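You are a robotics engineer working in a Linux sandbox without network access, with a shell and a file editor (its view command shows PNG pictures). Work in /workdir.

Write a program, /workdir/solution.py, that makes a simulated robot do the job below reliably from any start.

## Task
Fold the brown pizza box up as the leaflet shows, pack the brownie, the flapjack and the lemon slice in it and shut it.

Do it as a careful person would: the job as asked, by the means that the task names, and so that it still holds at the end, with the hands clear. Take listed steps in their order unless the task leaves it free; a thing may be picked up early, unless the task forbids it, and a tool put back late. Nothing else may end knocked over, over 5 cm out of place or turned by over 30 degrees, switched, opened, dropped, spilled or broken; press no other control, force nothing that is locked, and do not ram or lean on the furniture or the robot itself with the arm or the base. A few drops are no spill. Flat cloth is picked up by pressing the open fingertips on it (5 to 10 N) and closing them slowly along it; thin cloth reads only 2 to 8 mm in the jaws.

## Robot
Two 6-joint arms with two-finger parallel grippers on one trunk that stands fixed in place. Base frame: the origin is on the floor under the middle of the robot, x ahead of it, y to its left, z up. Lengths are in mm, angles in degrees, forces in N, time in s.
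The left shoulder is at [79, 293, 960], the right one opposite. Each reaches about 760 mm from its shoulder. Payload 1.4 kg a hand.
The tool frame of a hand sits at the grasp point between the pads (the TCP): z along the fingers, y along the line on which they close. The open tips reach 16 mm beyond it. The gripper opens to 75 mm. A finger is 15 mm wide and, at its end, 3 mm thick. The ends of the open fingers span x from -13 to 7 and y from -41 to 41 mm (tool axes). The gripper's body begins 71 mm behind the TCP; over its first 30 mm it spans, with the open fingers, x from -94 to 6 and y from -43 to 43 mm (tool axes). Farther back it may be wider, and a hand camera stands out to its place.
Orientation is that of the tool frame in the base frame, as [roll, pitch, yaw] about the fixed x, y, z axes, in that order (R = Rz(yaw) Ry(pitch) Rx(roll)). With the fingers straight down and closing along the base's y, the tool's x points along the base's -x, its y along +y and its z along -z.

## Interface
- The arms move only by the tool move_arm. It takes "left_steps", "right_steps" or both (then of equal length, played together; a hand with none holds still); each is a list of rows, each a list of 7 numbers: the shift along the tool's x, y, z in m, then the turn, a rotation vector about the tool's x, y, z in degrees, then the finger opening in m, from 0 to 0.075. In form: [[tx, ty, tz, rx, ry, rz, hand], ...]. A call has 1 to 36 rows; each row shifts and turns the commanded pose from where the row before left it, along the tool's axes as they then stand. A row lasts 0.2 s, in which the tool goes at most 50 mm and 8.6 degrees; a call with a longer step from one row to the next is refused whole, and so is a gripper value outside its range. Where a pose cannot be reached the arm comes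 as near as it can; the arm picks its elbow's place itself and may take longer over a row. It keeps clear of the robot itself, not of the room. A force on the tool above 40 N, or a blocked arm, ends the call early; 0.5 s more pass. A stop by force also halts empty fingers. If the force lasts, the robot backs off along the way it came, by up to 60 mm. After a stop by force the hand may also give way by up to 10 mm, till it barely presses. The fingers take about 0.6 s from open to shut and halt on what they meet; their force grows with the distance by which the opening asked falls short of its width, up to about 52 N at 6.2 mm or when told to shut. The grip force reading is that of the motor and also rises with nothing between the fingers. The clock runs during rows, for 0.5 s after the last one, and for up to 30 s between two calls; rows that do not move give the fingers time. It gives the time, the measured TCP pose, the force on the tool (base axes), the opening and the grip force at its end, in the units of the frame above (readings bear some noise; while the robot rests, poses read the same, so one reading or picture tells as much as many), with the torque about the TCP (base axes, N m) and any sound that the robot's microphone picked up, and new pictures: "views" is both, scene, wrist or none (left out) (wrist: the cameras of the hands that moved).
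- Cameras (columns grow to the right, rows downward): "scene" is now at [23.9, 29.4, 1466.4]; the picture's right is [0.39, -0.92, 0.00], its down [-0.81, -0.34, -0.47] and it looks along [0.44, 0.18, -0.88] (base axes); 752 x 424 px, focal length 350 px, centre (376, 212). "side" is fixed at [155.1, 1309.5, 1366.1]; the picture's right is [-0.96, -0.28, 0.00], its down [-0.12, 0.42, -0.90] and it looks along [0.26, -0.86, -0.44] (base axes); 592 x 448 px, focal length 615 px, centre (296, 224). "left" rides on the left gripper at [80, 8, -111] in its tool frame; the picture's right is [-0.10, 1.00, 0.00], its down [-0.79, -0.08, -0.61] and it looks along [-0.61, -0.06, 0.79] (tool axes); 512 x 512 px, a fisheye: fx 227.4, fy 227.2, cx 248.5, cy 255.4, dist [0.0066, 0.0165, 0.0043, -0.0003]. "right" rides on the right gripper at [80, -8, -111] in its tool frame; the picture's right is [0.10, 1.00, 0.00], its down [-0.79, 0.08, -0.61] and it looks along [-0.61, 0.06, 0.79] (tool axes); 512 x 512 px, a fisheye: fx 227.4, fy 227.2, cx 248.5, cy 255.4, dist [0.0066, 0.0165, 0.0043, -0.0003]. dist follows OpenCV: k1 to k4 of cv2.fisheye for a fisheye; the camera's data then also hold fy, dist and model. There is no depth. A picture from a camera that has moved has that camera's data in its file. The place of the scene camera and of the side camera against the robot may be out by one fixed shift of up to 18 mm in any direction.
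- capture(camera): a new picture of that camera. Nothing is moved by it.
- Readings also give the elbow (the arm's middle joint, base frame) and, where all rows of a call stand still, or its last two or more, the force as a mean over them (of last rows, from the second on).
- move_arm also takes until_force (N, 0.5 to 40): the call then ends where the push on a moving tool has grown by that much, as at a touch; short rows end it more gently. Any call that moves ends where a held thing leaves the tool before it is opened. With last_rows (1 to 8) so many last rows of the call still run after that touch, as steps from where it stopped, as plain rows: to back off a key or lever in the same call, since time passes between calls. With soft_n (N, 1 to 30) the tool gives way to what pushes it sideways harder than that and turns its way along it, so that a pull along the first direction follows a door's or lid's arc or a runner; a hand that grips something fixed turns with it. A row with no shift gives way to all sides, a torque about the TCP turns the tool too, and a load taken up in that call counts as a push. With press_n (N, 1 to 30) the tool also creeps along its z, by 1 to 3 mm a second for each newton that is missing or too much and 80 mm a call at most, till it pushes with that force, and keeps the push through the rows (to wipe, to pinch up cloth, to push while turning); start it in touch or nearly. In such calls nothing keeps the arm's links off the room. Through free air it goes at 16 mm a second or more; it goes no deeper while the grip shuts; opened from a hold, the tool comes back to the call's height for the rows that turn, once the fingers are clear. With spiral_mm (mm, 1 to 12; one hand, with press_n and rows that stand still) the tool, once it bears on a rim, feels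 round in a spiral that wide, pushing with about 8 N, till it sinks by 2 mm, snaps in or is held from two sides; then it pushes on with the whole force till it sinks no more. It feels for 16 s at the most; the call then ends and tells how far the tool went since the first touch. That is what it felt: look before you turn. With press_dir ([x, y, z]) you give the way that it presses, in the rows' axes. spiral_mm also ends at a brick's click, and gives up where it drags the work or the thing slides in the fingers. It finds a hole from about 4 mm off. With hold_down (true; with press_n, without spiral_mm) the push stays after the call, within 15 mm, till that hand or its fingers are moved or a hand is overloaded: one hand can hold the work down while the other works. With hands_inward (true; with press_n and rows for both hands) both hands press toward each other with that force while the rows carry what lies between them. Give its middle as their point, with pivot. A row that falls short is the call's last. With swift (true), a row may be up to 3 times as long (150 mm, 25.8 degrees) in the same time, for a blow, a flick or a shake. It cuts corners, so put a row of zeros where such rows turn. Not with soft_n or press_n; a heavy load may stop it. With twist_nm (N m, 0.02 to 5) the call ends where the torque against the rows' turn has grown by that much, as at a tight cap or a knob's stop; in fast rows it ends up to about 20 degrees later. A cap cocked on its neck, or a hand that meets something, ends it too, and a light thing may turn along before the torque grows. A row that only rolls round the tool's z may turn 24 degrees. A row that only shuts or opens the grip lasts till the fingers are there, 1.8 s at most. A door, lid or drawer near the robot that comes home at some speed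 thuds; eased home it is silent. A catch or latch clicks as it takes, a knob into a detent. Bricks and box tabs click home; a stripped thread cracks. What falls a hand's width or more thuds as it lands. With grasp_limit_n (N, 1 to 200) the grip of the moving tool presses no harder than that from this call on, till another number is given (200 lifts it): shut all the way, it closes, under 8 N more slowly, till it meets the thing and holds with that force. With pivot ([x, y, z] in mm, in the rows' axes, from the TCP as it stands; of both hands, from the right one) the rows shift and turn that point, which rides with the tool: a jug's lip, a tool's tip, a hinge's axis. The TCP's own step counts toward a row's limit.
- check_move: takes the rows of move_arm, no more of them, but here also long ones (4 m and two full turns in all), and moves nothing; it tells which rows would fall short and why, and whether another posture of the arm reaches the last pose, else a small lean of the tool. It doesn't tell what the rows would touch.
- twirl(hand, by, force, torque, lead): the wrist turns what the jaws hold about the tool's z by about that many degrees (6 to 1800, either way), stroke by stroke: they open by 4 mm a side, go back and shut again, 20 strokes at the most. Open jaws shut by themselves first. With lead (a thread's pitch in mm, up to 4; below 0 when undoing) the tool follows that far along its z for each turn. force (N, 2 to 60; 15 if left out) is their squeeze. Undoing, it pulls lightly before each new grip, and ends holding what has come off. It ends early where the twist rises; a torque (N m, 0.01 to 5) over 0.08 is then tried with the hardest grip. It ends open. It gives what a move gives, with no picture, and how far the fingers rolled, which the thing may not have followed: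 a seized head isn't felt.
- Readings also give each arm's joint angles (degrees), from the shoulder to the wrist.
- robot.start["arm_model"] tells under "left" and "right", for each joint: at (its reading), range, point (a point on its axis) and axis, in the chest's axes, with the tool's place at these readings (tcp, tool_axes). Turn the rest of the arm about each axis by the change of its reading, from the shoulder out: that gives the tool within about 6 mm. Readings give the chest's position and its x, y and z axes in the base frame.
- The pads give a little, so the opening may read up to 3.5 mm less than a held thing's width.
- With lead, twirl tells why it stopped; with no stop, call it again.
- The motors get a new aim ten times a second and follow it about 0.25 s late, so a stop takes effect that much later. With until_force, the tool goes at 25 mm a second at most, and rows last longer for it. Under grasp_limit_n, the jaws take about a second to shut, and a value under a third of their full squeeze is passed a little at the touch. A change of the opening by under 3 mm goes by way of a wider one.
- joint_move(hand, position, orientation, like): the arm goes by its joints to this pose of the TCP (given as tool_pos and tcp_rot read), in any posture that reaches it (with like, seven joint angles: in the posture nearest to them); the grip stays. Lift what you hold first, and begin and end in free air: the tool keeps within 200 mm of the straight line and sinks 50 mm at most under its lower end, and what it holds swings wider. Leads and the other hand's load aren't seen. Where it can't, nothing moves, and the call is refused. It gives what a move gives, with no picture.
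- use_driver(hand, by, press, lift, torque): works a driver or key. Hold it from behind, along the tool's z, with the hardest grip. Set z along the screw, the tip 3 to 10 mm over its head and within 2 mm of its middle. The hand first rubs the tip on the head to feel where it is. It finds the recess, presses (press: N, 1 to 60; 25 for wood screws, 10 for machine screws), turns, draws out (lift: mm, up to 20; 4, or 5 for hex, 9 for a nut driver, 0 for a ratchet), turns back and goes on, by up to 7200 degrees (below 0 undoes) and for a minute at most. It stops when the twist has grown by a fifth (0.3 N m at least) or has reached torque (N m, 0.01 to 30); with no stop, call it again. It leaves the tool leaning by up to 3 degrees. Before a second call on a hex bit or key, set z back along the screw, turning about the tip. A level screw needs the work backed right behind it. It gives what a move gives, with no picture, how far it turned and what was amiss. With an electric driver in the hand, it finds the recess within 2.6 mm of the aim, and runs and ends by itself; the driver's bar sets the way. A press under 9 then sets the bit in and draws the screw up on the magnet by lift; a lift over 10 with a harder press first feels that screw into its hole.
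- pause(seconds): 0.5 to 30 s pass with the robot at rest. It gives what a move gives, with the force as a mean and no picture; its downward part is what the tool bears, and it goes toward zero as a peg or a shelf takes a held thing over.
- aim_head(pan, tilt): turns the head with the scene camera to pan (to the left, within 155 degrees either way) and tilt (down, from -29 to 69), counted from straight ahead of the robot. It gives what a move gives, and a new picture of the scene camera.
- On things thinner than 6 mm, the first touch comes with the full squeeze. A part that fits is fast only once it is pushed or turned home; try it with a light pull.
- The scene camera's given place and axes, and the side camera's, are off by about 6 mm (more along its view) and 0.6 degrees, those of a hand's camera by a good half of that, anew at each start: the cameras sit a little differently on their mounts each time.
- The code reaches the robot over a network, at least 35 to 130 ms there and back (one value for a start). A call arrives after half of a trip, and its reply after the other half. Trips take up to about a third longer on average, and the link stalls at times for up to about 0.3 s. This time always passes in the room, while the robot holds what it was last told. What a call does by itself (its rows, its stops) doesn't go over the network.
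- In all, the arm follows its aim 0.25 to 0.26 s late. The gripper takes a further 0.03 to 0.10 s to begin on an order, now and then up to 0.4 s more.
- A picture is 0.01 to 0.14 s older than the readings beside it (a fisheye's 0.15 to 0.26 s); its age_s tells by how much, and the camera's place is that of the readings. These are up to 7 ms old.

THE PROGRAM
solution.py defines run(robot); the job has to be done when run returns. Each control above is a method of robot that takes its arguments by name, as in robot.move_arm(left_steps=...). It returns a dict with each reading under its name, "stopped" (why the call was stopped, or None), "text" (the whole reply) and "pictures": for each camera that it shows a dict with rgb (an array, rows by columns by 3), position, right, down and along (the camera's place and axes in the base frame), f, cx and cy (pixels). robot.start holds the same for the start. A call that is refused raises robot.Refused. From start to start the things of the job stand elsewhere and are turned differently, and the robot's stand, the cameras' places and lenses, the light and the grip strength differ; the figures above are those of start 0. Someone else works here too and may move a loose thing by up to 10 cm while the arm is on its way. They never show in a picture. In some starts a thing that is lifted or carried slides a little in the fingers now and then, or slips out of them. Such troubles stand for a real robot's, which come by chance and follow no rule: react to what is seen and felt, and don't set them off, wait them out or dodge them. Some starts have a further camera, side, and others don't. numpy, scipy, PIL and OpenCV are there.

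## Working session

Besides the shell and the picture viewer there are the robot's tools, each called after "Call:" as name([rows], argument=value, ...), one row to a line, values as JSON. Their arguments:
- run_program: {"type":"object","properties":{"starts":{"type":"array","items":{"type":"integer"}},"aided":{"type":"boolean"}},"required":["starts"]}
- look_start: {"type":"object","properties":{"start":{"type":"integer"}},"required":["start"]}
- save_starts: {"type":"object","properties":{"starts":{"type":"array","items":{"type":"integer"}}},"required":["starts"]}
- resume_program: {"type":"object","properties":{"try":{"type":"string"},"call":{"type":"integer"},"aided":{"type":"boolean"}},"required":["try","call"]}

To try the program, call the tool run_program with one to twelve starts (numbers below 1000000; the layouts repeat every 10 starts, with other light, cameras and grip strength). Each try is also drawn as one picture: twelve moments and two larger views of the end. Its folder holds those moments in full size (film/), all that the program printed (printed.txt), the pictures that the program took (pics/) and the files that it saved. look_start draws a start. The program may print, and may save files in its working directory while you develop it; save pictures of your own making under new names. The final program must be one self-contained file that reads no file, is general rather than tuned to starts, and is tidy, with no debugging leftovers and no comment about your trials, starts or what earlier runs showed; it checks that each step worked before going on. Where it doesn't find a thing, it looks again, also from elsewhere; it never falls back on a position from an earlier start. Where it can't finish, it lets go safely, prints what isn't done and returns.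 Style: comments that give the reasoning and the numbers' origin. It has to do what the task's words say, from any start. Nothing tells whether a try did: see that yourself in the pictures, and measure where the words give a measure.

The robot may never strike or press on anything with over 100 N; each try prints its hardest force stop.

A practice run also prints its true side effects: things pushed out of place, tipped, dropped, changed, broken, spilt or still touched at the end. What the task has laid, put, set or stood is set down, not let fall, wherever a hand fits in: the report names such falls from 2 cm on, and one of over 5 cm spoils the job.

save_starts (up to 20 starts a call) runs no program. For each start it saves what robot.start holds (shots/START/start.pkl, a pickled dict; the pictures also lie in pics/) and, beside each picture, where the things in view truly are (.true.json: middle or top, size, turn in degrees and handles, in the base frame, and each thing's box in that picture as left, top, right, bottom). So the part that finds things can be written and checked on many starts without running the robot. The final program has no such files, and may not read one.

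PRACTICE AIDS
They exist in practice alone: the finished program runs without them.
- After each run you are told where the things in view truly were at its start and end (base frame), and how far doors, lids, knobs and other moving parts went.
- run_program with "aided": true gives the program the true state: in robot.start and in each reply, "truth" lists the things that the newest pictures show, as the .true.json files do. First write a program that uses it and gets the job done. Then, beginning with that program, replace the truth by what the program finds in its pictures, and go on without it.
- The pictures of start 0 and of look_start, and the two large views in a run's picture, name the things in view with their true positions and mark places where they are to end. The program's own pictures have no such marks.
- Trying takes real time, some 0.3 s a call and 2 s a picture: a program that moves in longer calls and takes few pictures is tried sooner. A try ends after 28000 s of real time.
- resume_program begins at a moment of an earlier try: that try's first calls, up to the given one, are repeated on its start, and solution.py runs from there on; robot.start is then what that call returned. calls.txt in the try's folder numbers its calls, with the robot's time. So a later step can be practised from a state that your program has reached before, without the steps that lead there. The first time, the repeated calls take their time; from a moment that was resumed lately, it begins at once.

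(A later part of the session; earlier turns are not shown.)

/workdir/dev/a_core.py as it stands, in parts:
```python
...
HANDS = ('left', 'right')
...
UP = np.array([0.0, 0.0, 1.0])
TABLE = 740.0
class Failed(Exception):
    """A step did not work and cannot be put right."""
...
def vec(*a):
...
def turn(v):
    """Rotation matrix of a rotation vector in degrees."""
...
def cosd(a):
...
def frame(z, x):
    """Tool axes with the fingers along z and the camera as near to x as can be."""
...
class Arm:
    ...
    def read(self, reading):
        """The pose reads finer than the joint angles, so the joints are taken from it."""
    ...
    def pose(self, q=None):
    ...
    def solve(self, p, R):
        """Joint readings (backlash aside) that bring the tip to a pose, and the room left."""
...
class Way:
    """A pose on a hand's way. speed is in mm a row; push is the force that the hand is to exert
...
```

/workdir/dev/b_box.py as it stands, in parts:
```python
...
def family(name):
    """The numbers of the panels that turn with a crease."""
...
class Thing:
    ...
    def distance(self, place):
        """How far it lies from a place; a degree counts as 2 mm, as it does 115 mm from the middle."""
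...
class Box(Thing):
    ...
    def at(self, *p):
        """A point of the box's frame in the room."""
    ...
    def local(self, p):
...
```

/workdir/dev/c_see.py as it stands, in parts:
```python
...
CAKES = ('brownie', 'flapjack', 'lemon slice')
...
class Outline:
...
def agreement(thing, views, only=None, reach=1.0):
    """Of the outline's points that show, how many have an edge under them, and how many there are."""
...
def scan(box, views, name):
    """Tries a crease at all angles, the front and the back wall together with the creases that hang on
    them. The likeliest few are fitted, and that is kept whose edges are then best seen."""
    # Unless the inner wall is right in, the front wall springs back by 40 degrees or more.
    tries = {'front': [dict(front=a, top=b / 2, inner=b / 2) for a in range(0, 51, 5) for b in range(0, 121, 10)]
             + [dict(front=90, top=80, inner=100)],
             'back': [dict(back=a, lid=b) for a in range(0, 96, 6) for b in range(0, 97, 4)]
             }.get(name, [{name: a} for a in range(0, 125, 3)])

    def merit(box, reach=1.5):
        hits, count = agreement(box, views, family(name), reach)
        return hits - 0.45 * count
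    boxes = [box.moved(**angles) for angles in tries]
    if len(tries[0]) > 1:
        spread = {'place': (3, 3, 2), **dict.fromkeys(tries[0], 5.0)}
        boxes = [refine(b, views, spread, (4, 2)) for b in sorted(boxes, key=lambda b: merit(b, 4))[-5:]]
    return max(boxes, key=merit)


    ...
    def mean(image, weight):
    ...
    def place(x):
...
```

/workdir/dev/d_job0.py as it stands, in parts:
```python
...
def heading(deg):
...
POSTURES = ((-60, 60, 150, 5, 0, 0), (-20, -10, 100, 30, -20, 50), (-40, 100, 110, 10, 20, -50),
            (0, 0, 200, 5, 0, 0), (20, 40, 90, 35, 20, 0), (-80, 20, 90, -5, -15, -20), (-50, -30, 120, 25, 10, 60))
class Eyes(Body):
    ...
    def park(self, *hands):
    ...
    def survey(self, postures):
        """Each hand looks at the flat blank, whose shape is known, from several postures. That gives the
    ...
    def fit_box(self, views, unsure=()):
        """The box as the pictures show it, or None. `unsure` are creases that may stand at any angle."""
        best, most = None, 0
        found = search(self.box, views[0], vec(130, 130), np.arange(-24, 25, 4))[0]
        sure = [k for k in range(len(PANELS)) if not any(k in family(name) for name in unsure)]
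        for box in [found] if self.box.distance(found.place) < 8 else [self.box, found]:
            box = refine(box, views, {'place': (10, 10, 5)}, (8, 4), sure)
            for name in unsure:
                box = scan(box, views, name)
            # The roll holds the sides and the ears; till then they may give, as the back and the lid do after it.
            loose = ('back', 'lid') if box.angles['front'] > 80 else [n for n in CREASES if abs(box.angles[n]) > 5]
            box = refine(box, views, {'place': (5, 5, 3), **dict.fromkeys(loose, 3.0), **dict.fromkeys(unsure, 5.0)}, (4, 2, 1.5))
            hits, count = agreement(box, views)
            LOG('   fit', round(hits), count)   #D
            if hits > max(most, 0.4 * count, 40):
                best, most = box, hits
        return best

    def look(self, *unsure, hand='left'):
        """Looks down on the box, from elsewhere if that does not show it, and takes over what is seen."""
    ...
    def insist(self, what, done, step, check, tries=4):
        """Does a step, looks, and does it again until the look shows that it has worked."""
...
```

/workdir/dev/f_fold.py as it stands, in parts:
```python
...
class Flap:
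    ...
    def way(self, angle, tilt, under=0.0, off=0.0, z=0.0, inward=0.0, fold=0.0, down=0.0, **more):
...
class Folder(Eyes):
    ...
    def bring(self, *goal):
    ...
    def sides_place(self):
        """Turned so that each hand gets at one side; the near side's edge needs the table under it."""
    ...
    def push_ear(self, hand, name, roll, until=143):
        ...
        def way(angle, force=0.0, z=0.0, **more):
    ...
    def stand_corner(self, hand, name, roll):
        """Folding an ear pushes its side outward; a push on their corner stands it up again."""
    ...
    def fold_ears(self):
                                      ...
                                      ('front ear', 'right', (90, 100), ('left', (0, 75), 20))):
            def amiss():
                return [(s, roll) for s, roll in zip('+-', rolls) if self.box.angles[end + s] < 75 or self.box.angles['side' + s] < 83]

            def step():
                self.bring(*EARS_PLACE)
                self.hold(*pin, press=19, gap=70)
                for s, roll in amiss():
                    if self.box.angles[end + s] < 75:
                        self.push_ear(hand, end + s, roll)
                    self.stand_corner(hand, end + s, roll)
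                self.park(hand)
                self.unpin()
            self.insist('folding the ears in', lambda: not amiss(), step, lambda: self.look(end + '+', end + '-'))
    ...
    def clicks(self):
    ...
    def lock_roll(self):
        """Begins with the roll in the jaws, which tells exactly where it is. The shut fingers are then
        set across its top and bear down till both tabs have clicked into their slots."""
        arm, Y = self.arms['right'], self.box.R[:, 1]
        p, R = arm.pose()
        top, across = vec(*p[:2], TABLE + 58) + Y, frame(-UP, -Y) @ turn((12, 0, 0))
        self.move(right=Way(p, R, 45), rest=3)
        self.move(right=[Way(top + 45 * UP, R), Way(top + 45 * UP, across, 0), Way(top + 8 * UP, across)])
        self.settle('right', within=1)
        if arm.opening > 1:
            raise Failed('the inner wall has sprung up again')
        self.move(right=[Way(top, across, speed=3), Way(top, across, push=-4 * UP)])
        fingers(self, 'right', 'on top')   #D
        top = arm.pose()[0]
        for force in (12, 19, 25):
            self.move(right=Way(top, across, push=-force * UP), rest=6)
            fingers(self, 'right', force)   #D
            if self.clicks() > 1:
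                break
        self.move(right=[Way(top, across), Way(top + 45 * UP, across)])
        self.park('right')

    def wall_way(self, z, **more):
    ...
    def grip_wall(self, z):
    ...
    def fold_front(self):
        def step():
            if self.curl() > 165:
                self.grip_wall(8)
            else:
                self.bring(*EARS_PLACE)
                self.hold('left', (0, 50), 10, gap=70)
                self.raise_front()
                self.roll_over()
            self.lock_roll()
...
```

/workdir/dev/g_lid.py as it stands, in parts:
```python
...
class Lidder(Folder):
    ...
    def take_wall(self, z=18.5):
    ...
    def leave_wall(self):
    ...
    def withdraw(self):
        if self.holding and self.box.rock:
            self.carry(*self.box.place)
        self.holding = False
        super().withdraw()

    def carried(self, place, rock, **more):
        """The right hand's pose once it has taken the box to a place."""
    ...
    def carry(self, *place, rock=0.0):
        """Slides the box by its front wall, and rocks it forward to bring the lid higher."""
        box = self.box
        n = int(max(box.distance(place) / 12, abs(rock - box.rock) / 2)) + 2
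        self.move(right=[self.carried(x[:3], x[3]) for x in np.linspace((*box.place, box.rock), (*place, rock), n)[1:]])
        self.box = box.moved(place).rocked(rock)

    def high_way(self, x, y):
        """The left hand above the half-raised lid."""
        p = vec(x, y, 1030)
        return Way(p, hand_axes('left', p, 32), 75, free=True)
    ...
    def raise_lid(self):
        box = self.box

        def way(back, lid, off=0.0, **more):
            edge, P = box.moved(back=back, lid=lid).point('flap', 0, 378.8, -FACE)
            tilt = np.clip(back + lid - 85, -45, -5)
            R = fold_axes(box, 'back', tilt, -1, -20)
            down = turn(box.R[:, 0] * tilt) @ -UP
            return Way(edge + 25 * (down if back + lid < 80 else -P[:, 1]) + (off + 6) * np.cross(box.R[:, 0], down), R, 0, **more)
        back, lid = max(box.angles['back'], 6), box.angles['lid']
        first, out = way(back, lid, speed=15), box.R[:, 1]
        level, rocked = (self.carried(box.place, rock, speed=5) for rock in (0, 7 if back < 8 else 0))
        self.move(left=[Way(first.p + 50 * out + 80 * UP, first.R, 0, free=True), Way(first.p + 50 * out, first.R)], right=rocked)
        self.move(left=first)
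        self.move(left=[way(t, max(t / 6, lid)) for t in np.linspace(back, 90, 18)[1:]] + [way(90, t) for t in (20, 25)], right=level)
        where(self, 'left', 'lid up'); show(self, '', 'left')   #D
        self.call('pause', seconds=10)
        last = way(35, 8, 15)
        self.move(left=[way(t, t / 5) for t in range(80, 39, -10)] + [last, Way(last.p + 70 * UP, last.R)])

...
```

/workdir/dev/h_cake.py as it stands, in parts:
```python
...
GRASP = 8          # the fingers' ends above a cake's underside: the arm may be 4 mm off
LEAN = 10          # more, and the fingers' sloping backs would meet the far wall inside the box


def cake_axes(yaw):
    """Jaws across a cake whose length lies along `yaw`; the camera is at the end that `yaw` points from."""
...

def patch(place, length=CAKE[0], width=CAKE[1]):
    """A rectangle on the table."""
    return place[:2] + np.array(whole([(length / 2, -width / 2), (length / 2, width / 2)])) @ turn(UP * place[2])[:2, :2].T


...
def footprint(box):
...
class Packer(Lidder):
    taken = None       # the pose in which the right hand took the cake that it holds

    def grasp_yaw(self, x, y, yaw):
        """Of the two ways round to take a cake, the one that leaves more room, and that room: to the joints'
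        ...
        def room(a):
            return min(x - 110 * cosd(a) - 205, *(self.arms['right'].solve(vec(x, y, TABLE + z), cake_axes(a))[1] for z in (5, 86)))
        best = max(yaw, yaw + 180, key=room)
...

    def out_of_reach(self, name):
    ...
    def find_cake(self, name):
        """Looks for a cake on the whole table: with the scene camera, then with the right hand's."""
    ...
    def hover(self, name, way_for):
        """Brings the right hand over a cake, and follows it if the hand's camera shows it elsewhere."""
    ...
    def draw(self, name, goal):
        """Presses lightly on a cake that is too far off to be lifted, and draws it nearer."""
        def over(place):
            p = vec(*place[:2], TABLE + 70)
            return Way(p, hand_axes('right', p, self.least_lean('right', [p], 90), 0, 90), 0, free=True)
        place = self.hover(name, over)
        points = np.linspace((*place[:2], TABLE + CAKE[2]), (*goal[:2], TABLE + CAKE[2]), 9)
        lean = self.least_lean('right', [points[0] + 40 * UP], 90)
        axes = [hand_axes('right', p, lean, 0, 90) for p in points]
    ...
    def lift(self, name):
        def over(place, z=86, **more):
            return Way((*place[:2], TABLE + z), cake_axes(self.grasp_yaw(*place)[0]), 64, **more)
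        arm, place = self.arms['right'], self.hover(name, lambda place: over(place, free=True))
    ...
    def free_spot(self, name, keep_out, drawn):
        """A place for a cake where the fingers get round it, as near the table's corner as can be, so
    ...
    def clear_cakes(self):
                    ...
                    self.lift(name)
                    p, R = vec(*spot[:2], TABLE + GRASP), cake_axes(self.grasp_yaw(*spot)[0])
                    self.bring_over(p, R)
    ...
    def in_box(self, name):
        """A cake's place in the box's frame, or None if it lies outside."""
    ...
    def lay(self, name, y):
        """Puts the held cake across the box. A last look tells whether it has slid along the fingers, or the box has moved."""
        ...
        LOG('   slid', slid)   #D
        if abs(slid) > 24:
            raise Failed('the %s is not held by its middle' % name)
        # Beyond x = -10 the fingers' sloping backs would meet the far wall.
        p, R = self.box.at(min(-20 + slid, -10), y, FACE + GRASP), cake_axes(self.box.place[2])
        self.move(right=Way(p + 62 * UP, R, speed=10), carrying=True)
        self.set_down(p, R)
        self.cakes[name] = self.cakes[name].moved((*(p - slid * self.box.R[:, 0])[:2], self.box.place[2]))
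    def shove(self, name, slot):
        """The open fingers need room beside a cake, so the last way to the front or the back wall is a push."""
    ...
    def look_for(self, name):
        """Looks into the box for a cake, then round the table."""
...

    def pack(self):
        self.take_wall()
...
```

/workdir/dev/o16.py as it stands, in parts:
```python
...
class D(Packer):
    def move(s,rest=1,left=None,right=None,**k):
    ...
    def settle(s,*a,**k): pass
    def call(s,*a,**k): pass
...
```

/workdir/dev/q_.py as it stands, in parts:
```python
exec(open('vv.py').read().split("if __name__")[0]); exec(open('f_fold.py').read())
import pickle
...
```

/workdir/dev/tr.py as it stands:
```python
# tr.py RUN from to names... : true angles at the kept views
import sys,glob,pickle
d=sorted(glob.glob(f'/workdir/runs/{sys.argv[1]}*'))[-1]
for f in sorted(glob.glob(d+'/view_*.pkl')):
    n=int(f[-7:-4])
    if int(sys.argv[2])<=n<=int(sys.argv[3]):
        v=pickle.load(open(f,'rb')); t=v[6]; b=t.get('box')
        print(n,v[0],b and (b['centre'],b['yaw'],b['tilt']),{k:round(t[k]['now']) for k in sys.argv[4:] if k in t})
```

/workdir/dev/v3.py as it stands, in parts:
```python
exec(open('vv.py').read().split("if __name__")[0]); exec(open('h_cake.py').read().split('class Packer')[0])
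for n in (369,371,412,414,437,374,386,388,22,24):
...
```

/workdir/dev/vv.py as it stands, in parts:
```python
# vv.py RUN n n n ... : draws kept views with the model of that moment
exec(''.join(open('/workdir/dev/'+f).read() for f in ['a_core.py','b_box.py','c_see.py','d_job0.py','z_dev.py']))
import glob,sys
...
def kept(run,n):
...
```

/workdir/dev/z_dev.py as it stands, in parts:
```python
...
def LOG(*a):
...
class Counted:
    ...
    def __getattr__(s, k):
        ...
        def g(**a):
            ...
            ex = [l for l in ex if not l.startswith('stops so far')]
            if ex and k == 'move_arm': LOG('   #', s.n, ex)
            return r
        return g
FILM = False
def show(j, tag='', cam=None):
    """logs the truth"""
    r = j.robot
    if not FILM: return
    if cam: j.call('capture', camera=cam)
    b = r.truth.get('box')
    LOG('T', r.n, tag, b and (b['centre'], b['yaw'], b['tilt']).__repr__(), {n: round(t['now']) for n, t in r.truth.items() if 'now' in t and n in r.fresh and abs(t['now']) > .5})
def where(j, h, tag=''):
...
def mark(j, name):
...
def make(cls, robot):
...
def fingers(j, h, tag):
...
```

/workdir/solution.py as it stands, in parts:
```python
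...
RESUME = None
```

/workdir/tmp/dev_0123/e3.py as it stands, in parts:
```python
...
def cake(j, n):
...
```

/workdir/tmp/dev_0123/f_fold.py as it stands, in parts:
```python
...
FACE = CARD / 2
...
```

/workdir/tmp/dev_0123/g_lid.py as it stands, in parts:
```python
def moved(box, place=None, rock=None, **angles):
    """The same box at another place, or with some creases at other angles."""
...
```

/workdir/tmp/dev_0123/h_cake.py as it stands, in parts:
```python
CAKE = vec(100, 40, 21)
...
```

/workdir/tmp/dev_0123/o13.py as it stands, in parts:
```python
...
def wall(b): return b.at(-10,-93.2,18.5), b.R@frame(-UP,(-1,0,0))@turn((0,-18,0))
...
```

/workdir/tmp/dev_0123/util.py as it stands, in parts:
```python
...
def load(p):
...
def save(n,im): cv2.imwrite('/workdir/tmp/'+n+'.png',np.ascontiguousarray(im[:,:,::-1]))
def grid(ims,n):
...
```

```bash
cd /workdir; for r in 071_start28 071_start25 071_start20; do echo == $r; ./lg $r 150 | awk '/MARK H/{p=1} p' | grep -E ' wall |click|^V|!!|MARK K6' | head -12; done; grep -n -A3 '^ *28[3-6]' runs/071_start25/calls.txt | cut -c1-150 | head -8;  ./lg 069_start5 150 | grep -B3 -A3 click; cd dev; python3 - <<'E'
import pickle,glob
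for run,lo,hi in (('071_start28',296,400),('071_start20',238,380),('071_start25',260,300)):
    print(run,[ (int(f[-7:-4]),[t[k]['now'] for k in ('front','top','inner') if k in t]) for f in sorted(glob.glob(f'/workdir/runs/{run}/view_*.pkl')) if lo<=int(f[-7:-4])<=hi for t in [pickle.load(open(f,'rb'))[6]]])
t=pickle.load(open('/workdir/runs/071_start28/mark_H.pkl','rb'))[2]; print(t['inner'],t['top'])
E
```

```text
== 071_start28
V 309 look [418.6 119.6 3.] err [1.1 -2.4 -1.] front 90/90 top 80/70 inner 100/108 back -2/ lid 2/ side+ 90/88 fe+ 90/90 be+ 90/87 side- 90/88 fe- 90/
 320 wall grip 52 gap 8.2 tips [-10.9 -96.8 6.1] [-10.9 -88.6 6.1] F [-1.1 -1.8 1.5]
V 333 look [418.7 117. 3.2] err [0.2 -2. -0.9] front 90/90 top 80/70 inner 100/108 back -2/ lid 2/ side+ 90/88 fe+ 90/90 be+ 90/87 side- 90/88 fe- 90/
 345 wall grip 52.1 gap 8.4 tips [-11.6 -96.2 6.1] [-11.7 -87.8 6.1] F [-2.3 -2.6 1.]
V 358 look [419.1 116. 3.3] err [0.6 -2. -0.8] front 90/90 top 80/70 inner 100/108 back -2/ lid 2/ side+ 90/88 fe+ 90/90 be+ 90/86 side- 90/88 fe- 90/
 369 wall grip 51.8 gap 8.5 tips [-10.2 -99. 7.3] [-10.2 -90.5 7.3] F [4.3 4.4 -0.1]
V 382 look [419.6 111. 3.3] err [1. -3. -0.7] front 90/90 top 79/70 inner 99/108 back -2/ lid 2/ side+ 90/88 fe+ 90/90 be+ 90/86 side- 90/88 fe- 90/90
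 394 wall grip 52 gap 8.3 tips [-13.4 -100.5 7.3] [-13.5 -92.2 7.2] F [4.5 4.7 -0.1]
!! locking the front wall a move was cut short stopped in row 2 (right hand) the arm was blocked; the commanded pose is now the measured one
 self.insist(locking the front wall, lambda self.clicks() > 1 and self.curl() > 165, step,
 lambda self.look() if self.clicks() > 1 else self.look(front, hand=right), 5)
 lambda self.look() if self.clicks() > 1 else self.look(front, hand=right), 5)
== 071_start25
V 273 look [416.4 125.2 3.7] err [0.4 -1.2 0.2] front 90/90 top 80/79 inner 100/100 back -2/ lid 2/ side+ 90/89 fe+ 90/90 be+ 90/85 side- 90/89 fe- 90
 # 285 [heard click, click]
 285 wall grip 58 gap 8.6 tips [-10.4 -96.4 9.9] [-10.4 -87.8 10.] F [2.7 3.2 -0.1]
V 296 look [417.6 130.6 4.5] err [0.5 3.2 1.] front 90/90 top 80/81 inner 100/98 back 1/0 side+ 90/89 fe+ 90/90 be+ 90/84 side- 90/89 fe- 90/90 be- 90
== MARK K6 call 297 t 700.4
 307 wall grip 57.8 gap 8.4 tips [-11.9 -95.8 18.] [-11.9 -87.4 18.] F [1.1 0.3 -0.1]
!! raising the back wall a move was cut short stopped in row 4 (left hand) the force on the tool passed its limit at 40 N (the readings are from after
V 315 lid [412.1 97.6 7.7] err [-2.6 6.2 0.1] front 90/ top 80/81 inner 100/ lid -3/0 side+ 90/89 fe+ 90/ be+ 90/84 side- 90/89 fe- 90/90 be- 90/87
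 327 wall grip 58.1 gap 8.8 tips [-7.8 -95.8 18.2] [-7.8 -87. 18.2] F [-4.7 -2.8 2.7]
!! raising the back wall a move was cut short stopped in row 4 (left hand) the force on the tool passed its limit at 40 N (the readings are from after
V 335 lid [415.9 95.8 7.8] err [-1.8 6.3 0.3] front 90/ top 80/81 inner 100/ lid -4/0 side+ 90/89 fe+ 90/ be+ 90/84 side- 90/89 fe- 90/90 be- 90/86
 347 wall grip 58.2 gap 8.6 tips [-8.6 -96. 20.2] [-8.6 -87.4 20.2] F [1.8 0.5 0.1]
== 071_start20
V 251 look [415.7 122.9 3.8] err [1.2 -2.7 -0.2] front 90/90 top 80/70 inner 100/108 back -2/ lid 1/ side+ 90/89 fe+ 90/90 be+ 90/84 side- 90/89 fe- 9
 262 wall grip 51.8 gap 8.4 tips [-8.9 -98.7 8.6] [-8.9 -90.3 8.6] F [-2.3 -1.7 1.2]
V 274 look [417.5 118.4 3.7] err [1.1 -3.1 -0.3] front 98/90 top 80/70 inner 99/108 back -2/ lid 1/ side+ 90/88 fe+ 90/90 be+ 90/84 side- 90/88 fe- 90
 285 wall grip 52.5 gap 8.5 tips [-10.8 -99.3 9.5] [-10.8 -90.8 9.5] F [0.2 0.4 0.1]
V 298 look [419. 114.8 3.7] err [1.6 -2.7 -0.3] front 94/90 top 80/70 inner 100/108 back -2/ lid 1/ side+ 90/88 fe+ 90/90 be+ 90/84 side- 90/88 fe- 90
 310 wall grip 51.7 gap 8.5 tips [-12.6 -98. 8.2] [-12.7 -89.5 8.2] F [-0.9 -1.3 0.1]
V 323 look [420.3 110. 3.8] err [3. -2.6 -0.2] front 94/90 top 80/70 inner 99/108 back -1/ lid 1/ side+ 90/88 fe+ 90/90 be+ 90/84 side- 90/88 fe- 90/9
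 334 wall grip 51.6 gap 8.3 tips [-8.8 -96.9 9.4] [-8.8 -88.6 9.4] F [2.6 2.7 0.1]
 # 340 [heard click, click]
V 345 look [421.4 110.5 4.1] err [3.2 4. 0.1] front 94/90 top 80/81 inner 99/98 side+ 90/89 fe+ 90/90 be+ 90/84 side- 90/89 fe- 90/90 be- 90/86
== MARK K6 call 346 t 792.9
 356 wall grip 51.7 gap 8.8 tips [-15.2 -99.7 13.1] [-15.2 -90.9 13.] F [0.8 2.1 3.4]
283:283 671.6 s move_arm
284:284 672.5 s move_arm
285:285 674.3 s move_arm
286:286 676.0 s move_arm
287-287 680.6 s move_arm
288-288 681.5 s move_arm
289-289 682.5 s move_arm
== MARK K9 call 437 t 928.7
 confirm [-1.6 2.7 -0.2] [356.9 456.] [355.7 462.]
 448 wall grip 57.9 gap 8.7 tips [-11.7 -97.8 27.9] [-11.6 -89.1 27.9] F [0.7 0.4 0.1]
 # 449 [heard click, click]
 fit 535 595
 fit 535 595
V 452 lid [413.1 90.4 6.3] err [-0.6 0.5 1.] front 95/90 top 81/80 inner 99/100 back 38/ flap 69/68 side+ 92/89 fe+ 86/90 be+ 85/89 wing+ 99/ side- 89
071_start28 [(309, [89.7, 70.0, 107.8]), (312, [89.7, 70.0, 107.8]), (333, [89.7, 70.0, 107.9]), (336, [89.7, 70.0, 107.9]), (358, [89.7, 70.0, 107.8]), (361, [89.7, 70.0, 107.8]), (382, [89.7, 70.0, 107.8]), (385, [89.7, 70.0, 107.8])]
071_start20 [(251, [89.8, 69.9, 108.0]), (254, [89.8, 69.9, 108.0]), (274, [89.7, 70.0, 107.7]), (277, [89.7, 70.0, 107.7]), (298, [89.7, 70.1, 107.6]), (301, [89.7, 70.1, 107.6]), (323, [89.7, 70.1, 107.5]), (326, [89.7, 70.1, 107.5]), (345, [89.5, 80.8, 98.3]), (349, [89.5, 80.8, 98.3]), (364, [89.9, 81.2, 99.3]), (367, [89.6, 81.7, 98.8]), (379, [89.6, 81.6, 98.8])]
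071_start25 [(273, [89.6, 79.3, 99.8]), (276, [89.6, 79.3, 99.8]), (296, [89.5, 80.9, 98.3]), (300, [89.5, 80.9, 98.3])]
{'name': 'brown pizza box inner wall', 'centre': [416.0, 28.0, 771.0], 'handles': [[416.0, 28.0, 752.0]], 'moves': 'turns', 'axis': [-1.0, -0.05, 0.0], 'pivot': [416.0, 27.0, 797.0], 'now': 109.1, 'shut_open': [90.0, 0.0]} {'name': 'brown pizza box wall top', 'centre': [416.0, 24.0, 796.0], 'moves': 'turns', 'axis': [-1.0, -0.05, 0.0], 'pivot': [416.0, 21.0, 794.0], 'now': 71.1, 'shut_open': [90.0, 0.0]}
```

```bash
cd /workdir; ./lg 071_start28 330 | awk '/V 382/{p=1} p' | head -12; sed -n 383,408p runs/071_start28/calls.txt | tr '\n' ';'; cd dev; python3 tr.py 071_start28 380 420 front top inner; cat dry | head -80
```

```text
V 382 look [419.6 111. 3.3] err [1. -3. -0.7] front 90/90 top 79/70 inner 99/108 back -2/ lid 2/ side+ 90/88 fe+ 90/90 be+ 90/86 side- 90/88 fe- 90/90 be- 90/97
 confirm [1.1 -1.1 0.5] [1.1 -1.1 0.5] [366, 366, 378]
 394 wall grip 52 gap 8.3 tips [-13.4 -100.5 7.3] [-13.5 -92.2 7.2] F [4.5 4.7 -0.1]
 # 398 [stopped in row 2 (right hand) the arm was blocked; the commanded pose is now the measured one]
!! locking the front wall a move was cut short stopped in row 2 (right hand) the arm was blocked; the commanded pose is now the measured one
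 # 400 [heard thud, thud]
 fit 0 429
 fit 2 323
 fit 0 401
 fit 0 268
 fit 0 400
 fit 0 284
383 850.0 s move_arm;384 853.8 s move_arm;385 853.8 s capture;386 855.3 s move_arm;387 856.0 s move_arm;388 856.8 s move_arm;389 857.6 s move_arm;390 859.2 s move_arm;391 860.1 s move_arm;392 861.1 s move_arm;393 861.9 s move_arm;394 863.9 s move_arm;395 865.5 s move_arm;396 870.0 s move_arm;397 871.0 s move_arm;398 872.5 s move_arm;399 878.9 s move_arm;400 885.5 s move_arm;401 886.4 s move_arm;402 890.8 s move_arm;403 890.9 s capture;404 893.6 s move_arm;405 893.6 s capture;406 895.8 s move_arm;407 895.9 s capture;382 right ([413.0, 109.0, 741.0], 3.0, 0) {'front': 90, 'top': 70, 'inner': 108}
385 right ([413.0, 109.0, 741.0], 3.0, 0) {'front': 90, 'top': 70, 'inner': 108}
403 right ([-295.0, 358.0, 20.0], -92.0, 11) {}
405 right ([-295.0, 358.0, 20.0], -92.0, 11) {}
407 right ([-295.0, 358.0, 20.0], -92.0, 11) {}
#!/usr/bin/env python3
# dry [layouts]: runs solution.py against a robot that is always where it was aimed, with perfect eyes
import sys,os,pickle,json,traceback; sys.path.insert(0,'/workdir'); os.chdir('/workdir/tmp')
import solution as S, numpy as np
S.RESUME=None
for n in ('keep','versus','gauge','mark','where','fingers','show'): setattr(S,n,lambda *a,**k:None)
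def LOG(*a):
    if a and isinstance(a[0],str) and (a[0].startswith('!!') or 'Error' in a[0] or 'Failed' in a[0]): print(*a)
S.LOG=LOG
G=dict(S.__dict__); src=open('/workdir/dev/plan.py').read(); exec(src[src.index('def hull'):src.index('def fold_axes')]+src[src.index('def plate'):src.index('def path_balls')],G)
EDGE=[295,332,295,247,243,292,285,238,285,290]; END=[-360,-365,-464,-465,-360,-262,-415,-320,-350,-368]
def here(): return ' '.join([f'{f.name}:{f.lineno}' for f in traceback.extract_stack() if 'solution' in f.filename and f.name not in('move','orders','step','<dictcomp>','<lambda>','insist')][-2:])
def fs(): return {f.name for f in traceback.extract_stack()}
low={}; cur={}
def note(k,v,*more):
    if v<low.get(k,(99,))[0]: low[k]=(round(v),'L%d'%cur['L'],*more)
def call(self,name,**a):
    self.robot.n+=1
    for h,arm in self.arms.items():
        arm.q=arm.aim_q+S.PLAY*arm.way; arm.opening=arm.gap
        if arm.gap==0: arm.opening=40 if fs()&{'lift','set_down','bring_over','lay'} else 8 if fs()&{'grip_wall','roll_over'} else 0 if 'lock_roll' in fs() else 2
    self.heard+=' click' if 'lock' in here() else ''
    return {**cur['st'],'stopped':None}
S.Body.call=call
o=S.Arm.order
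def order(self,p,R,push):
    r=self.solve(p,R)[1]
    if r<12: note((self.hand,here()),r,p.round(),self.solve(p,R)[0].round())
    out=o(self,p,R,push)
    P,A,tcp,ax=S.links(self.hand,self.aim_q); J=np.c_[np.cross(A,(tcp-P)/1000),A]
    f=np.linalg.norm(np.linalg.solve(J,self.way*S.vec(.5,1.4,1.3,1,.9,.7)*S.STIFF+J@push)[:3])
    if f>PH: note(('phantom',self.hand,here()),-f,p.round(),self.aim_q.round())
    H=G['hull'](self.gap); z=(p+H[:,:3]@R.T)[:,2]-H[:,3]-S.TABLE
    k=np.argmin(np.where(H[:,2]<-40,z,99))
    if z[k]<25: note(('table',self.hand,here()),z[k],H[k],p.round())
    return out
PH=float(os.environ.get('PH',33))
S.Arm.order=order
op=S.Body.play
def play(self,orders,*a,**k):
    for i in range(0,max(len(o) for o in orders.values()),2):
        B={}
        for h,arm in self.arms.items():
            q,g=orders[h][min(i,len(orders[h])-1)] if h in orders else (arm.told,arm.gap)
            _,_,p,R=S.links(h,q); B[h]=G['balls'](h,p+R@S.TIP,R,g)[0]
        for tag,v,lim in (('apart',G['apart'](B['left'],B['right']),42),('plate',min(G['plate'](b[:27]) for b in B.values()),36)):
            if v<lim: note((tag,here()),v,'row',i)
    return op(self,orders,*a,**k)
S.Body.play=play
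E=S.Eyes
class V:
    def coloured(s,n): return None
    def pixels(s,P): return P
S.sample=lambda im,P: 1.*(np.arange(len(P))<41)
E.hand_view=E.scene_view=lambda *a:V()
E.seen_in=lambda s,v:s.box
def survey(self,postures):
    self.park(*S.HANDS); self.box=self.box or S.Box(*cur['T']['brown pizza box']); self.edge,self.end=EDGE[cur['L']],END[cur['L']]
    for hand,s in S.SIDE.items():
        for x,y,z,out,aside,roll in postures: self.move(**{hand:self.look_way(hand,self.box.at(0,0,z)+(x,s*y,0),out,s*aside,s*roll)})
        p,R=self.arms[hand].aim; self.move(**{hand:[S.Way(p+40*S.UP,R),self.park_way(hand)]})
E.survey=survey
def fit_box(self,views,unsure=(),**k):
    for n in unsure:
        if 'ear' in n: self.box.angles[n]=88
    return self.box
E.fit_box=fit_box
S.Folder.bears=lambda *a:True
def cake_in(self,view,cake,*a,**k): 
    c=cake.moved(cur['T'][cake.name]); return c
S.Packer.cake_in=cake_in
for fn in ('draw','lift','let_go','shove'):
    def wrap(fn=fn,f=getattr(S.Packer,fn)):
        def g(self,*a,**k):
            if fn=='let_go': p,R=self.arms['right'].aim; cur['T'][cur['held']]=S.vec(p[0],p[1],np.degrees(np.arctan2(R[1,0],R[0,0]))%180); cur['moves']+=' %s>%d,%d'%(cur['held'][0],p[0],p[1])
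            r=f(self,*a,**k)
            if fn=='draw': cur['T'][a[0]][:2]=a[1][:2]; cur['moves']+=' %s~%d,%d'%(a[0][0],*a[1][:2])
            if fn=='shove': cur['T'][a[0]][:2]=self.box.at(-20,a[1],0)[:2]
            if fn=='lift': cur['held']=a[0]
            return r
```

```bash
cd /workdir/dev; cp -r /workdir/dev /workdir/dev_bak_072; python3 - <<'E'
import re
def sub(f,a,b):
    s=open(f).read(); assert s.count(a)==1,(f,a,s.count(a)); open(f,'w').write(s.replace(a,b))
# sides are scanned while nothing holds them
sub('d_job0.py',"""        best, most = None, 0
        found = search""","""        best, most, angles = None, 0, self.box.angles
        if angles['front'] < 80:      # till the roll holds them, standing sides may have been pushed outward
            unsure = [n for n in ('side+', 'side-') if angles[n] > 40 and n not in unsure] + list(unsure)
        found = search""")
sub('f_fold.py',"""            def amiss():
                return [(s, roll) for s, roll in zip('+-', rolls) if self.box.angles[end + s] < 75 or self.box.angles['side' + s] < 83]
""","""            def amiss():
                return [(s, roll) for s, roll in zip('+-', rolls) if self.box.angles[end + s] < 75 or self.box.angles['side' + s] < 80]
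""")
sub('f_fold.py',"""                        self.push_ear(hand, end + s, roll)
                    self.stand_corner(hand, end + s, roll)
""","""                        self.push_ear(hand, end + s, roll)
                    self.stand_corner(hand, end + s, roll)
                    self.box.angles.update({end + s: 88, 'side' + s: 85})
""")
# lock
sub('f_fold.py',"""        \"\"\"Begins with the roll in the jaws, which tells exactly where it is. The shut fingers are then
        set across its top and bear down till both tabs have clicked into their slots.\"\"\"
        arm, Y = self.arms['right'], self.box.R[:, 1]
        p, R = arm.pose()
        top, across = vec(*p[:2], TABLE + 58) + Y, frame(-UP, -Y) @ turn((12, 0, 0))
        self.move(right=Way(p, R, 45), rest=3)
        self.move(right=[Way(top + 45 * UP, R),""","""        \"\"\"Begins with the roll in the jaws. The tabs lie over their slots only while it is squeezed, so the
        fingers slide down it with a light grip, and their friction draws the inner wall down.\"\"\"
        arm = self.arms['right']
        p, R = arm.pose()
        high, low = vec(*p[:2], TABLE + 24), vec(*p[:2], TABLE + 4)
        if p[2] < TABLE + 15:
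            self.move(right=Way(p, R, 26), rest=3)
            self.move(right=Way(high, R, speed=8))
            self.move(right=Way(high, R, 0), rest=4)
        fingers(self, 'right', 'high'); show(self, '', 'right', True)   #D
        self.move(right=Way(high, R, push=-18 * UP), rest=4)
        fingers(self, 'right', 'borne'); show(self, '', 'right', True)   #D
        self.move(right=Way(low, R, push=-18 * UP, speed=4), rest=6, grasp_limit_n=16)
        fingers(self, 'right', 'slid'); show(self, '', 'right', True)   #D
        self.move(right=Way(low, R), rest=2)
        p, R = arm.pose()
        self.move(right=Way(p, R, 45), rest=4, grasp_limit_n=200)
        self.move(right=Way(vec(*p[:2], TABLE + 103), R))
        show(self, 'open', 'right', True)   #D
        if self.clicks() < 2:
            self.press_roll(vec(*p[:2], TABLE + 58))
        self.park('right')

    def press_roll(self, top):
        \"\"\"Sets the shut fingers across the roll's top and bears down, for tabs that have caught but not clicked.\"\"\"
        arm, Y = self.arms['right'], self.box.R[:, 1]
        top, across = top + Y, frame(-UP, -Y) @ turn((12, 0, 0))
        self.move(right=[""")
sub('f_fold.py',"right=[ Way(top + 45 * UP, across, 0)","right=[Way(top + 45 * UP, across, 0)")
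sub('f_fold.py',"for force in (12, 19, 25):","for force in (12, 19):")
sub('f_fold.py',"""        self.move(right=[Way(top, across), Way(top + 45 * UP, across)])
        self.park('right')
""","""        self.move(right=[Way(top, across), Way(top + 45 * UP, across)])
""")
sub('f_fold.py',"""                self.grip_wall(8)
            else:
""","""                self.grip_wall(24)
            else:
                self.fold_ears()
""")
# lid start
sub('g_lid.py',"""        back, lid = max(box.angles['back'], 6), box.angles['lid']
        first, out = way(back, lid, speed=15), box.R[:, 1]
        level, rocked = (self.carried(box.place, rock, speed=5) for rock in (0, 7 if back < 8 else 0))
""","""        # Below 10 degrees the slanting hand would meet the table, so the box is rocked to lift the lid's edge over it.
        back, lid = max(box.angles['back'] - 4, 10), max(box.angles['lid'], 0)
        first, out = way(back, lid, speed=15), box.R[:, 1]
        level, rocked = (self.carried(box.place, rock, speed=5) for rock in (0, np.clip(0.6 * (back + 6 - box.angles['back']), 0, 10)))
""")
sub('g_lid.py',"""        self.box = box.moved(place).rocked(rock)
""","""        self.box = box.moved(place).rocked(rock)
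        if self.arms['right'].opening < 5:
            self.holding, self.box.rock = False, 0.0
            raise Failed('the box slipped out of the fingers')
""")
sub('g_lid.py',"""        if self.holding and self.box.rock:
            self.carry(*self.box.place)
        self.holding = False
""","""        if self.holding and self.box.rock and self.arms['right'].opening > 5:
            self.move(right=self.carried(self.box.place, 0, speed=5))
        self.holding, self.box.rock = False, 0.0
""")
# cakes
sub('h_cake.py',"""LEAN = 10          # more, and the fingers' sloping backs would meet the far wall inside the box
""","""LEAN = 10          # more, and the fingers' sloping backs would meet the far wall inside the box
OFF = 12           # for the same reason a cake is held so far from its middle, toward the camera
SLOTS = (68, -54, 0)      # where the cakes go, from the box's middle toward the lid; the front leaves room for the flap
""")
sub('h_cake.py',"""def patch(place,""","""def cake_grip(place, yaw, z):
    return vec(*place[:2], TABLE + z) - OFF * heading(yaw), cake_axes(yaw)


def patch(place,""")
sub('h_cake.py',"""            return min(x - 110 * cosd(a) - 205, *(self.arms['right'].solve(vec(x, y, TABLE + z), cake_axes(a))[1] for z in (5, 86)))""",
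"""            return min(x - (110 + OFF) * cosd(a) - 200, *(self.arms['right'].solve(*cake_grip((x, y), a, z))[1] for z in (5, 86)))""")
sub('h_cake.py',"""            return Way((*place[:2], TABLE + z), cake_axes(self.grasp_yaw(*place)[0]), 64, **more)""",
"""            return Way(*cake_grip(place, self.grasp_yaw(*place)[0], z), 64, **more)""")
sub('h_cake.py',"""                    p, R = vec(*spot[:2], TABLE + GRASP), cake_axes(self.grasp_yaw(*spot)[0])""",
"""                    p, R = cake_grip(spot, self.grasp_yaw(*spot)[0], GRASP)""")
sub('h_cake.py',"""        place = self.hover(name, over)
        points = np.linspace((*place[:2], TABLE + CAKE[2]), (*goal[:2], TABLE + CAKE[2]), 9)
""","""        place, z = self.hover(name, over), self.cakes[name].floor + CAKE[2]
        points = np.linspace((*place[:2], z), (*goal[:2], z), 9)
""")
sub('h_cake.py',"p = vec(*place[:2], TABLE + 70)","p = vec(*place[:2], TABLE + 80)")
sub('h_cake.py',"""        if abs(slid) > 24:
            raise Failed('the %s is not held by its middle' % name)
        # Beyond x = -10 the fingers' sloping backs would meet the far wall.
        p, R = self.box.at(min(-20 + slid, -10), y, FACE + GRASP), cake_axes(self.box.place[2])
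        self.move(right=Way(p + 62 * UP, R, speed=10), carrying=True)
""","""        if abs(slid + OFF) > 22:
            raise Failed('the %s has slid in the fingers' % name)
        # Beyond x = -12 the fingers' sloping backs would meet the far wall.
        p, R = self.box.at(min(slid - 4, -12), y, FACE + GRASP), cake_axes(self.box.place[2])
        self.move(right=Way(p + 62 * UP, R, speed=10), carrying=True)
        self.settle('right', within=3)
""")
s=open('h_cake.py').read()
s=s[:s.index("    def pack(self):")]+'''    def in_the_way(self, name):
        """Whether the lid's wings or its flap, which come down 85 mm from the middle, would land on a cake."""
        corners = self.box.local(np.c_[patch(self.cakes[name].place), np.full(4, TABLE)])
        return abs(corners[:, 0]).max() > 82 or corners[:, 1].min() < -84

    def pack_one(self, name, slot):
        def short():
            return np.sign(slot) * (slot - self.in_box(name)[1]) > 12

        def step():
            if not self.in_box(name):
                if self.out_of_reach(name):
                    spot = self.free_spot(name, footprint(self.box), True)
                    return self.draw(name, vec(430, -200) if spot is None else spot)
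                middle = np.mean([(self.in_box(n) or (0, 0))[1] for n in CAKES if n != name])
                self.lift(name)
                self.lay(name, 36 * np.sign(slot) or middle)
            elif self.in_the_way(name):
                return self.draw(name, self.box.at(-4, max(self.in_box(name)[1], SLOTS[1] + 4), 0))
            if slot:
                self.shove(name, slot)
            self.move(right=Way(self.arms['right'].aim[0] + 50 * UP, self.arms['right'].aim[1]))
        self.insist('packing the ' + name, lambda: self.in_box(name) and not short() and not self.in_the_way(name),
                    step, lambda: self.look_for(name), 6)

    def pack(self):
        def step():
            self.take_wall()
            self.carry(*PACK_PLACE)
            self.leave_wall()
            self.park(*HANDS)
        self.insist('bringing the box to the cakes', lambda: self.box.distance(PACK_PLACE) < 30, step, lambda: self.look(hand='right'))
        for name in CAKES:
            if name not in self.packed:
                self.find_cake(name)
        mark(self, 'M')   #D
        for k, slot in enumerate(SLOTS):
            if k == len(self.packed):      # the nearest goes first, which makes room for drawing the far ones in
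                self.packed += (min((n for n in CAKES if n not in self.packed),
                                    key=lambda n: (self.out_of_reach(n), np.hypot(*(self.cakes[n].place[:2] - (430, -200))))),)
            self.pack_one(self.packed[k], slot)
        mark(self, 'M1')   #D
'''
s=s.replace("""    taken = None       # the pose in which the right hand took the cake that it holds
""","""    taken = None       # the pose in which the right hand took the cake that it holds
    packed = ()        # the cakes that have been given a slot
""").replace("SLOTS = (68","PACK_PLACE = (420, 15, 22)\nSLOTS = (68")
open('h_cake.py','w').write(s)
sub('z_dev.py',"""def show(j, tag='', cam=None):""","""def show(j, tag='', cam=None, always=False):""")
sub('z_dev.py',"if not FILM: return\n","if not (FILM or always): return\n")
sub('z_dev.py',"""{n: round(t['now']) for n, t in r.truth.items() if 'now' in t and n in r.fresh and abs(t['now']) > .5})""","""{n: t['now'] for n, t in r.truth.items() if 'now' in t and n in r.fresh and abs(t['now']) > .5 and (FILM or n in ('front', 'top', 'inner'))})""")
sub('z_dev.py',"""            if ex and k == 'move_arm': LOG('   #', s.n, ex)
""","""            if ex and k == 'move_arm': LOG('   #', s.n, ex)
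            if r.get('stopped') and 'held thing' not in r['stopped']: LOG('   ##', [l for l in r['text'].split('\\n') if 'joint angles' in l or 'tool_pos' in l or 'contact_force' in l or 'gap' in l])
""")
E
cat > e.py <<'E'


def run(robot):
    if robot.start['time_s'] > 1 and RESUME is None:
        print(robot.start['text'])
        for c in ('scene', 'left', 'right'): robot.capture(camera=c)
        return
    j = make(Packer, robot)
    def start():
        j.park(*HANDS); j.call('aim_head', pan=8, tilt=58); j.survey(POSTURES[:3]); mark(j, 'S1')
    def second():
        j.bring(*j.sides_place()); j.survey(POSTURES); mark(j, 'A')
    stages = [start, j.clear_cakes, second, j.fold_sides, j.fold_ears, j.fold_front, j.raise_back, j.fold_lid_edges, j.pack, j.shut]
    try:
        for k, stage in enumerate(stages):
            if k >= getattr(j, 'stage', 0):
                j.stage = k; stage(); j.stage = k + 1; mark(j, 'K%d' % (k + 1))
    except Exception:
        LOG(traceback.format_exc()[-500:])
E
../mkall; sed -n 80,120p dry; sed -i "s/8 if fs()&{'grip_wall','roll_over'} else 0 if 'lock_roll' in fs() else 2/0 if 'press_roll' in fs() else 8 if h=='right' and fs()\&{'grip_wall','roll_over','lock_roll','carry'} else 2/; s/if 'lock' in here()/if 'press_roll' in here()/; s/self.box.at(-20,a\[1\],0)/self.box.at(-8,a[1],0)/; s/S.vec(p\[0\],p\[1\],np.deg/S.vec(p[0]-12*R[0,0],p[1]-12*R[1,0],np.deg/; s/np.arange(len(P))<41/np.arange(len(P))<29/" dry; ./dry
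```

```text
            return r
        setattr(S.Packer,fn,g)
    wrap()
BOX=[[458,228,-3.8],[496,136,1.7],[497,46,16.7],[457,71,22.4],[388.55,132.87,-11.05],[479,292,21],[492,44,18],[444,280,12],[457,251,-16.4],[522,115,9.3]]
for L in map(int,sys.argv[1:] or range(10)):
    T={}
    for k in (L,L+10):
        for f in ('scene','right','left'): T.update({t['name']:S.vec(*t['centre'][:2],t['yaw']) for t in json.load(open(f'/workdir/shots/{k}/pics/000_{f}.true.json'))['things'] if t['name'] in S.CAKES})
    T['brown pizza box']=BOX[L]
    cur.update(L=L,T=T,moves='',st=pickle.load(open(f'/workdir/shots/{L}/start.pkl','rb')))
    class Rb: start=cur['st']; Refused=KeyError
    S.run(Rb()); print(L,cur['moves'],flush=True)
for k,v in low.items(): print(*k,*v)
0  f>330,-272 b>391,42 f>418,-24 l~530,-200 l>402,15
1  b>391,42 f>418,-24 l~537,-210 l>402,15
2  f>391,42 b>418,-24 l~530,-280 l>402,15
3  f>391,42 l>418,-24 b~342,-270 b>402,15
4  f>391,42 b>418,-24 l~518,-170 l>402,15
5  f>345,-230 l~527,-180 b>391,42 f>418,-24 l>402,15
6  b>391,42 f>418,-24 l~540,-240 l>402,15
7  b>273,-242 l>343,-242 l>391,42 b>418,-24 f~513,-160 f>402,15
8  f~480,-170 f>320,-192 b>391,42 f>418,-24 l~520,-160 l>402,15
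9  b>325,-242 b>391,42 f~525,-170 f>418,-24 l~525,-200 l>402,15
right run:1944 start:1937 6 L8 [392. 120. 891.] [ 55.  52.  47.  62. 110.  47.]
phantom right run:1944 start:1937 -40 L0 [397. 103. 891.] [ 54.  52.  46.  65. 110.  48.]
apart fold_ears:1199 push_ear:1167 32 L9 row 20
apart fold_ears:1199 push_ear:1170 39 L9 row 0
left fold_wing:1456 bend:1428 9 L0 [ 239.   89. 1017.] [55.  2. 90. 79. 97. -4.]
left fold_wing:1456 bend:1441 9 L9 [ 249.   98. 1020.] [47.  2. 89. 79. 90.  2.]
left fold_lid_edges:1475 look_at_lid:1384 12 L9 [ 270.  121. 1022.] [40. -1. 92. 76. 90.  2.]
right start:1937 park:822 8 L6 [ 236. -486.  990.] [-41.   3.  95.  80.  91. -34.]
plate bring:1037 slide:1029 32 L4 row 8
right run:1944 second:1939 12 L4 [372. 159. 901.] [ 64.  50.  53.  54. 102. -57.]
right withdraw:1359 withdraw:954 9 L8 [ 457. -177.  951.] [11. 31. 67. 79. 90. 84.]
left start:1937 park:822 5 L9 [290. 117. 996.] [33. 12. 84. 83. 89. 36.]
```

```bash
cd /workdir/dev; python3 v4.py "071_start21:140:side+,side-" "071_start21:174:back ear+,back ear-:side-=85:back ear+=88:back ear-=88" "071_start21:174:side+,side-,back ear+,back ear-:side-=85:back ear+=88:back ear-=88" "071_start21:174:side+,side-,back ear+,back ear-:side-=67:back ear+=-8:back ear-=-8" "071_start21:149:side+,side-,back ear+,back ear-:side-=85:back ear+=88:back ear-=88" "071_start21:149:side+,side-:side-=85"
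```

```text
071_start21 140 {} -> ({'side+': 85, 'side-': 67}, array([2., 1., 0.])) true {'side+': 85, 'side-': 68} 0.8s
071_start21 174 {'side-': 85.0, 'back ear+': 88.0, 'back ear-': 88.0} -> ({'back ear+': 86, 'back ear-': 97}, array([-0.,  2., -0.])) true {'back ear+': 86, 'back ear-': 94} 0.6s
071_start21 174 {'side-': 85.0, 'back ear+': 88.0, 'back ear-': 88.0} -> ({'side+': 83, 'side-': 95, 'back ear+': 86, 'back ear-': 97}, array([-0.,  2., -0.])) true {'side+': 86, 'side-': 85, 'back ear+': 86, 'back ear-': 94} 0.6s
071_start21 174 {'side-': 67.0, 'back ear+': -8.0, 'back ear-': -8.0} -> ({'side+': 83, 'side-': 95, 'back ear+': 86, 'back ear-': 97}, array([-0.,  2., -0.])) true {'side+': 86, 'side-': 85, 'back ear+': 86, 'back ear-': 94} 0.6s
071_start21 149 {'side-': 85.0, 'back ear+': 88.0, 'back ear-': 88.0} -> ({'side+': 85, 'side-': 68, 'back ear+': -8, 'back ear-': -6}, array([3., 1., 0.])) true {'side+': 85, 'side-': 68, 'back ear+': -8, 'back ear-': -6} 1.0s
071_start21 149 {'side-': 85.0} -> ({'side+': 85, 'side-': 68}, array([3., 1., 0.])) true {'side+': 85, 'side-': 68} 0.6s
```

```bash
cd /workdir/dev; cat > v5.py <<'E'
exec(open('vv.py').read().split("if __name__")[0])
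LOG=lambda *a:None
v,b,c,t,g=kept('071_start21',174)
b=b.moved(**{'back ear+':86,'back ear-':94,'side+':86})
ims=[]
for a in (85,95):
    ims.append(draw(v,[b.moved(**{'side-':a})],2,(100,180,420,480)))
save('a',grid(ims,2))
for a in range(66,102,3):
    h,n=agreement(b.moved(**{'side-':a}),[v],family('side-'),1.5); print(a,round(h),n,round(h-.45*n),end=' | ')
E
python3 v5.py
```

```text
66 24 92 -18 | 69 24 97 -20 | 72 24 101 -21 | 75 24 101 -21 | 78 24 99 -21 | 81 69 97 26 | 84 84 98 40 | 87 96 107 48 | 90 92 111 42 | 93 122 159 51 | 96 109 152 41 | 99 90 150 23 | 
```

View /workdir/tmp/a.png

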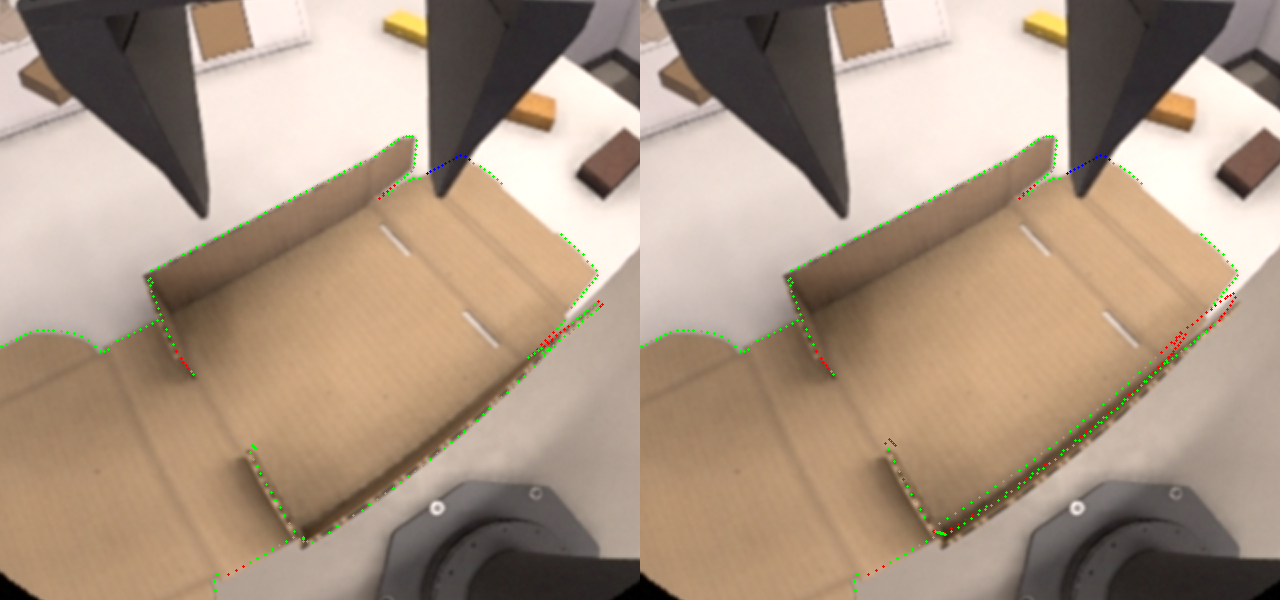

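```bash
cd /workdir/dev; python3 - <<'E'
s=open('c_see.py').read()
a="}.get(name, [{name: a} for a in range(0, 125, 3)])"
assert a in s
open('c_see.py','w').write(s.replace(a,"}.get(name, [{name: a} for a in range(0, 88 if 'side' in name else 125, 3)])"))
E
../mkall; python3 v4.py "071_start21:174:side+,side-,back ear+,back ear-:side-=85:back ear+=88:back ear-=88"
```

```text
071_start21 174 {'side-': 85.0, 'back ear+': 88.0, 'back ear-': 88.0} -> ({'side+': 86, 'side-': 85, 'back ear+': 86, 'back ear-': 95}, array([3., 2., 0.])) true {'side+': 86, 'side-': 85, 'back ear+': 86, 'back ear-': 94} 0.6s
```

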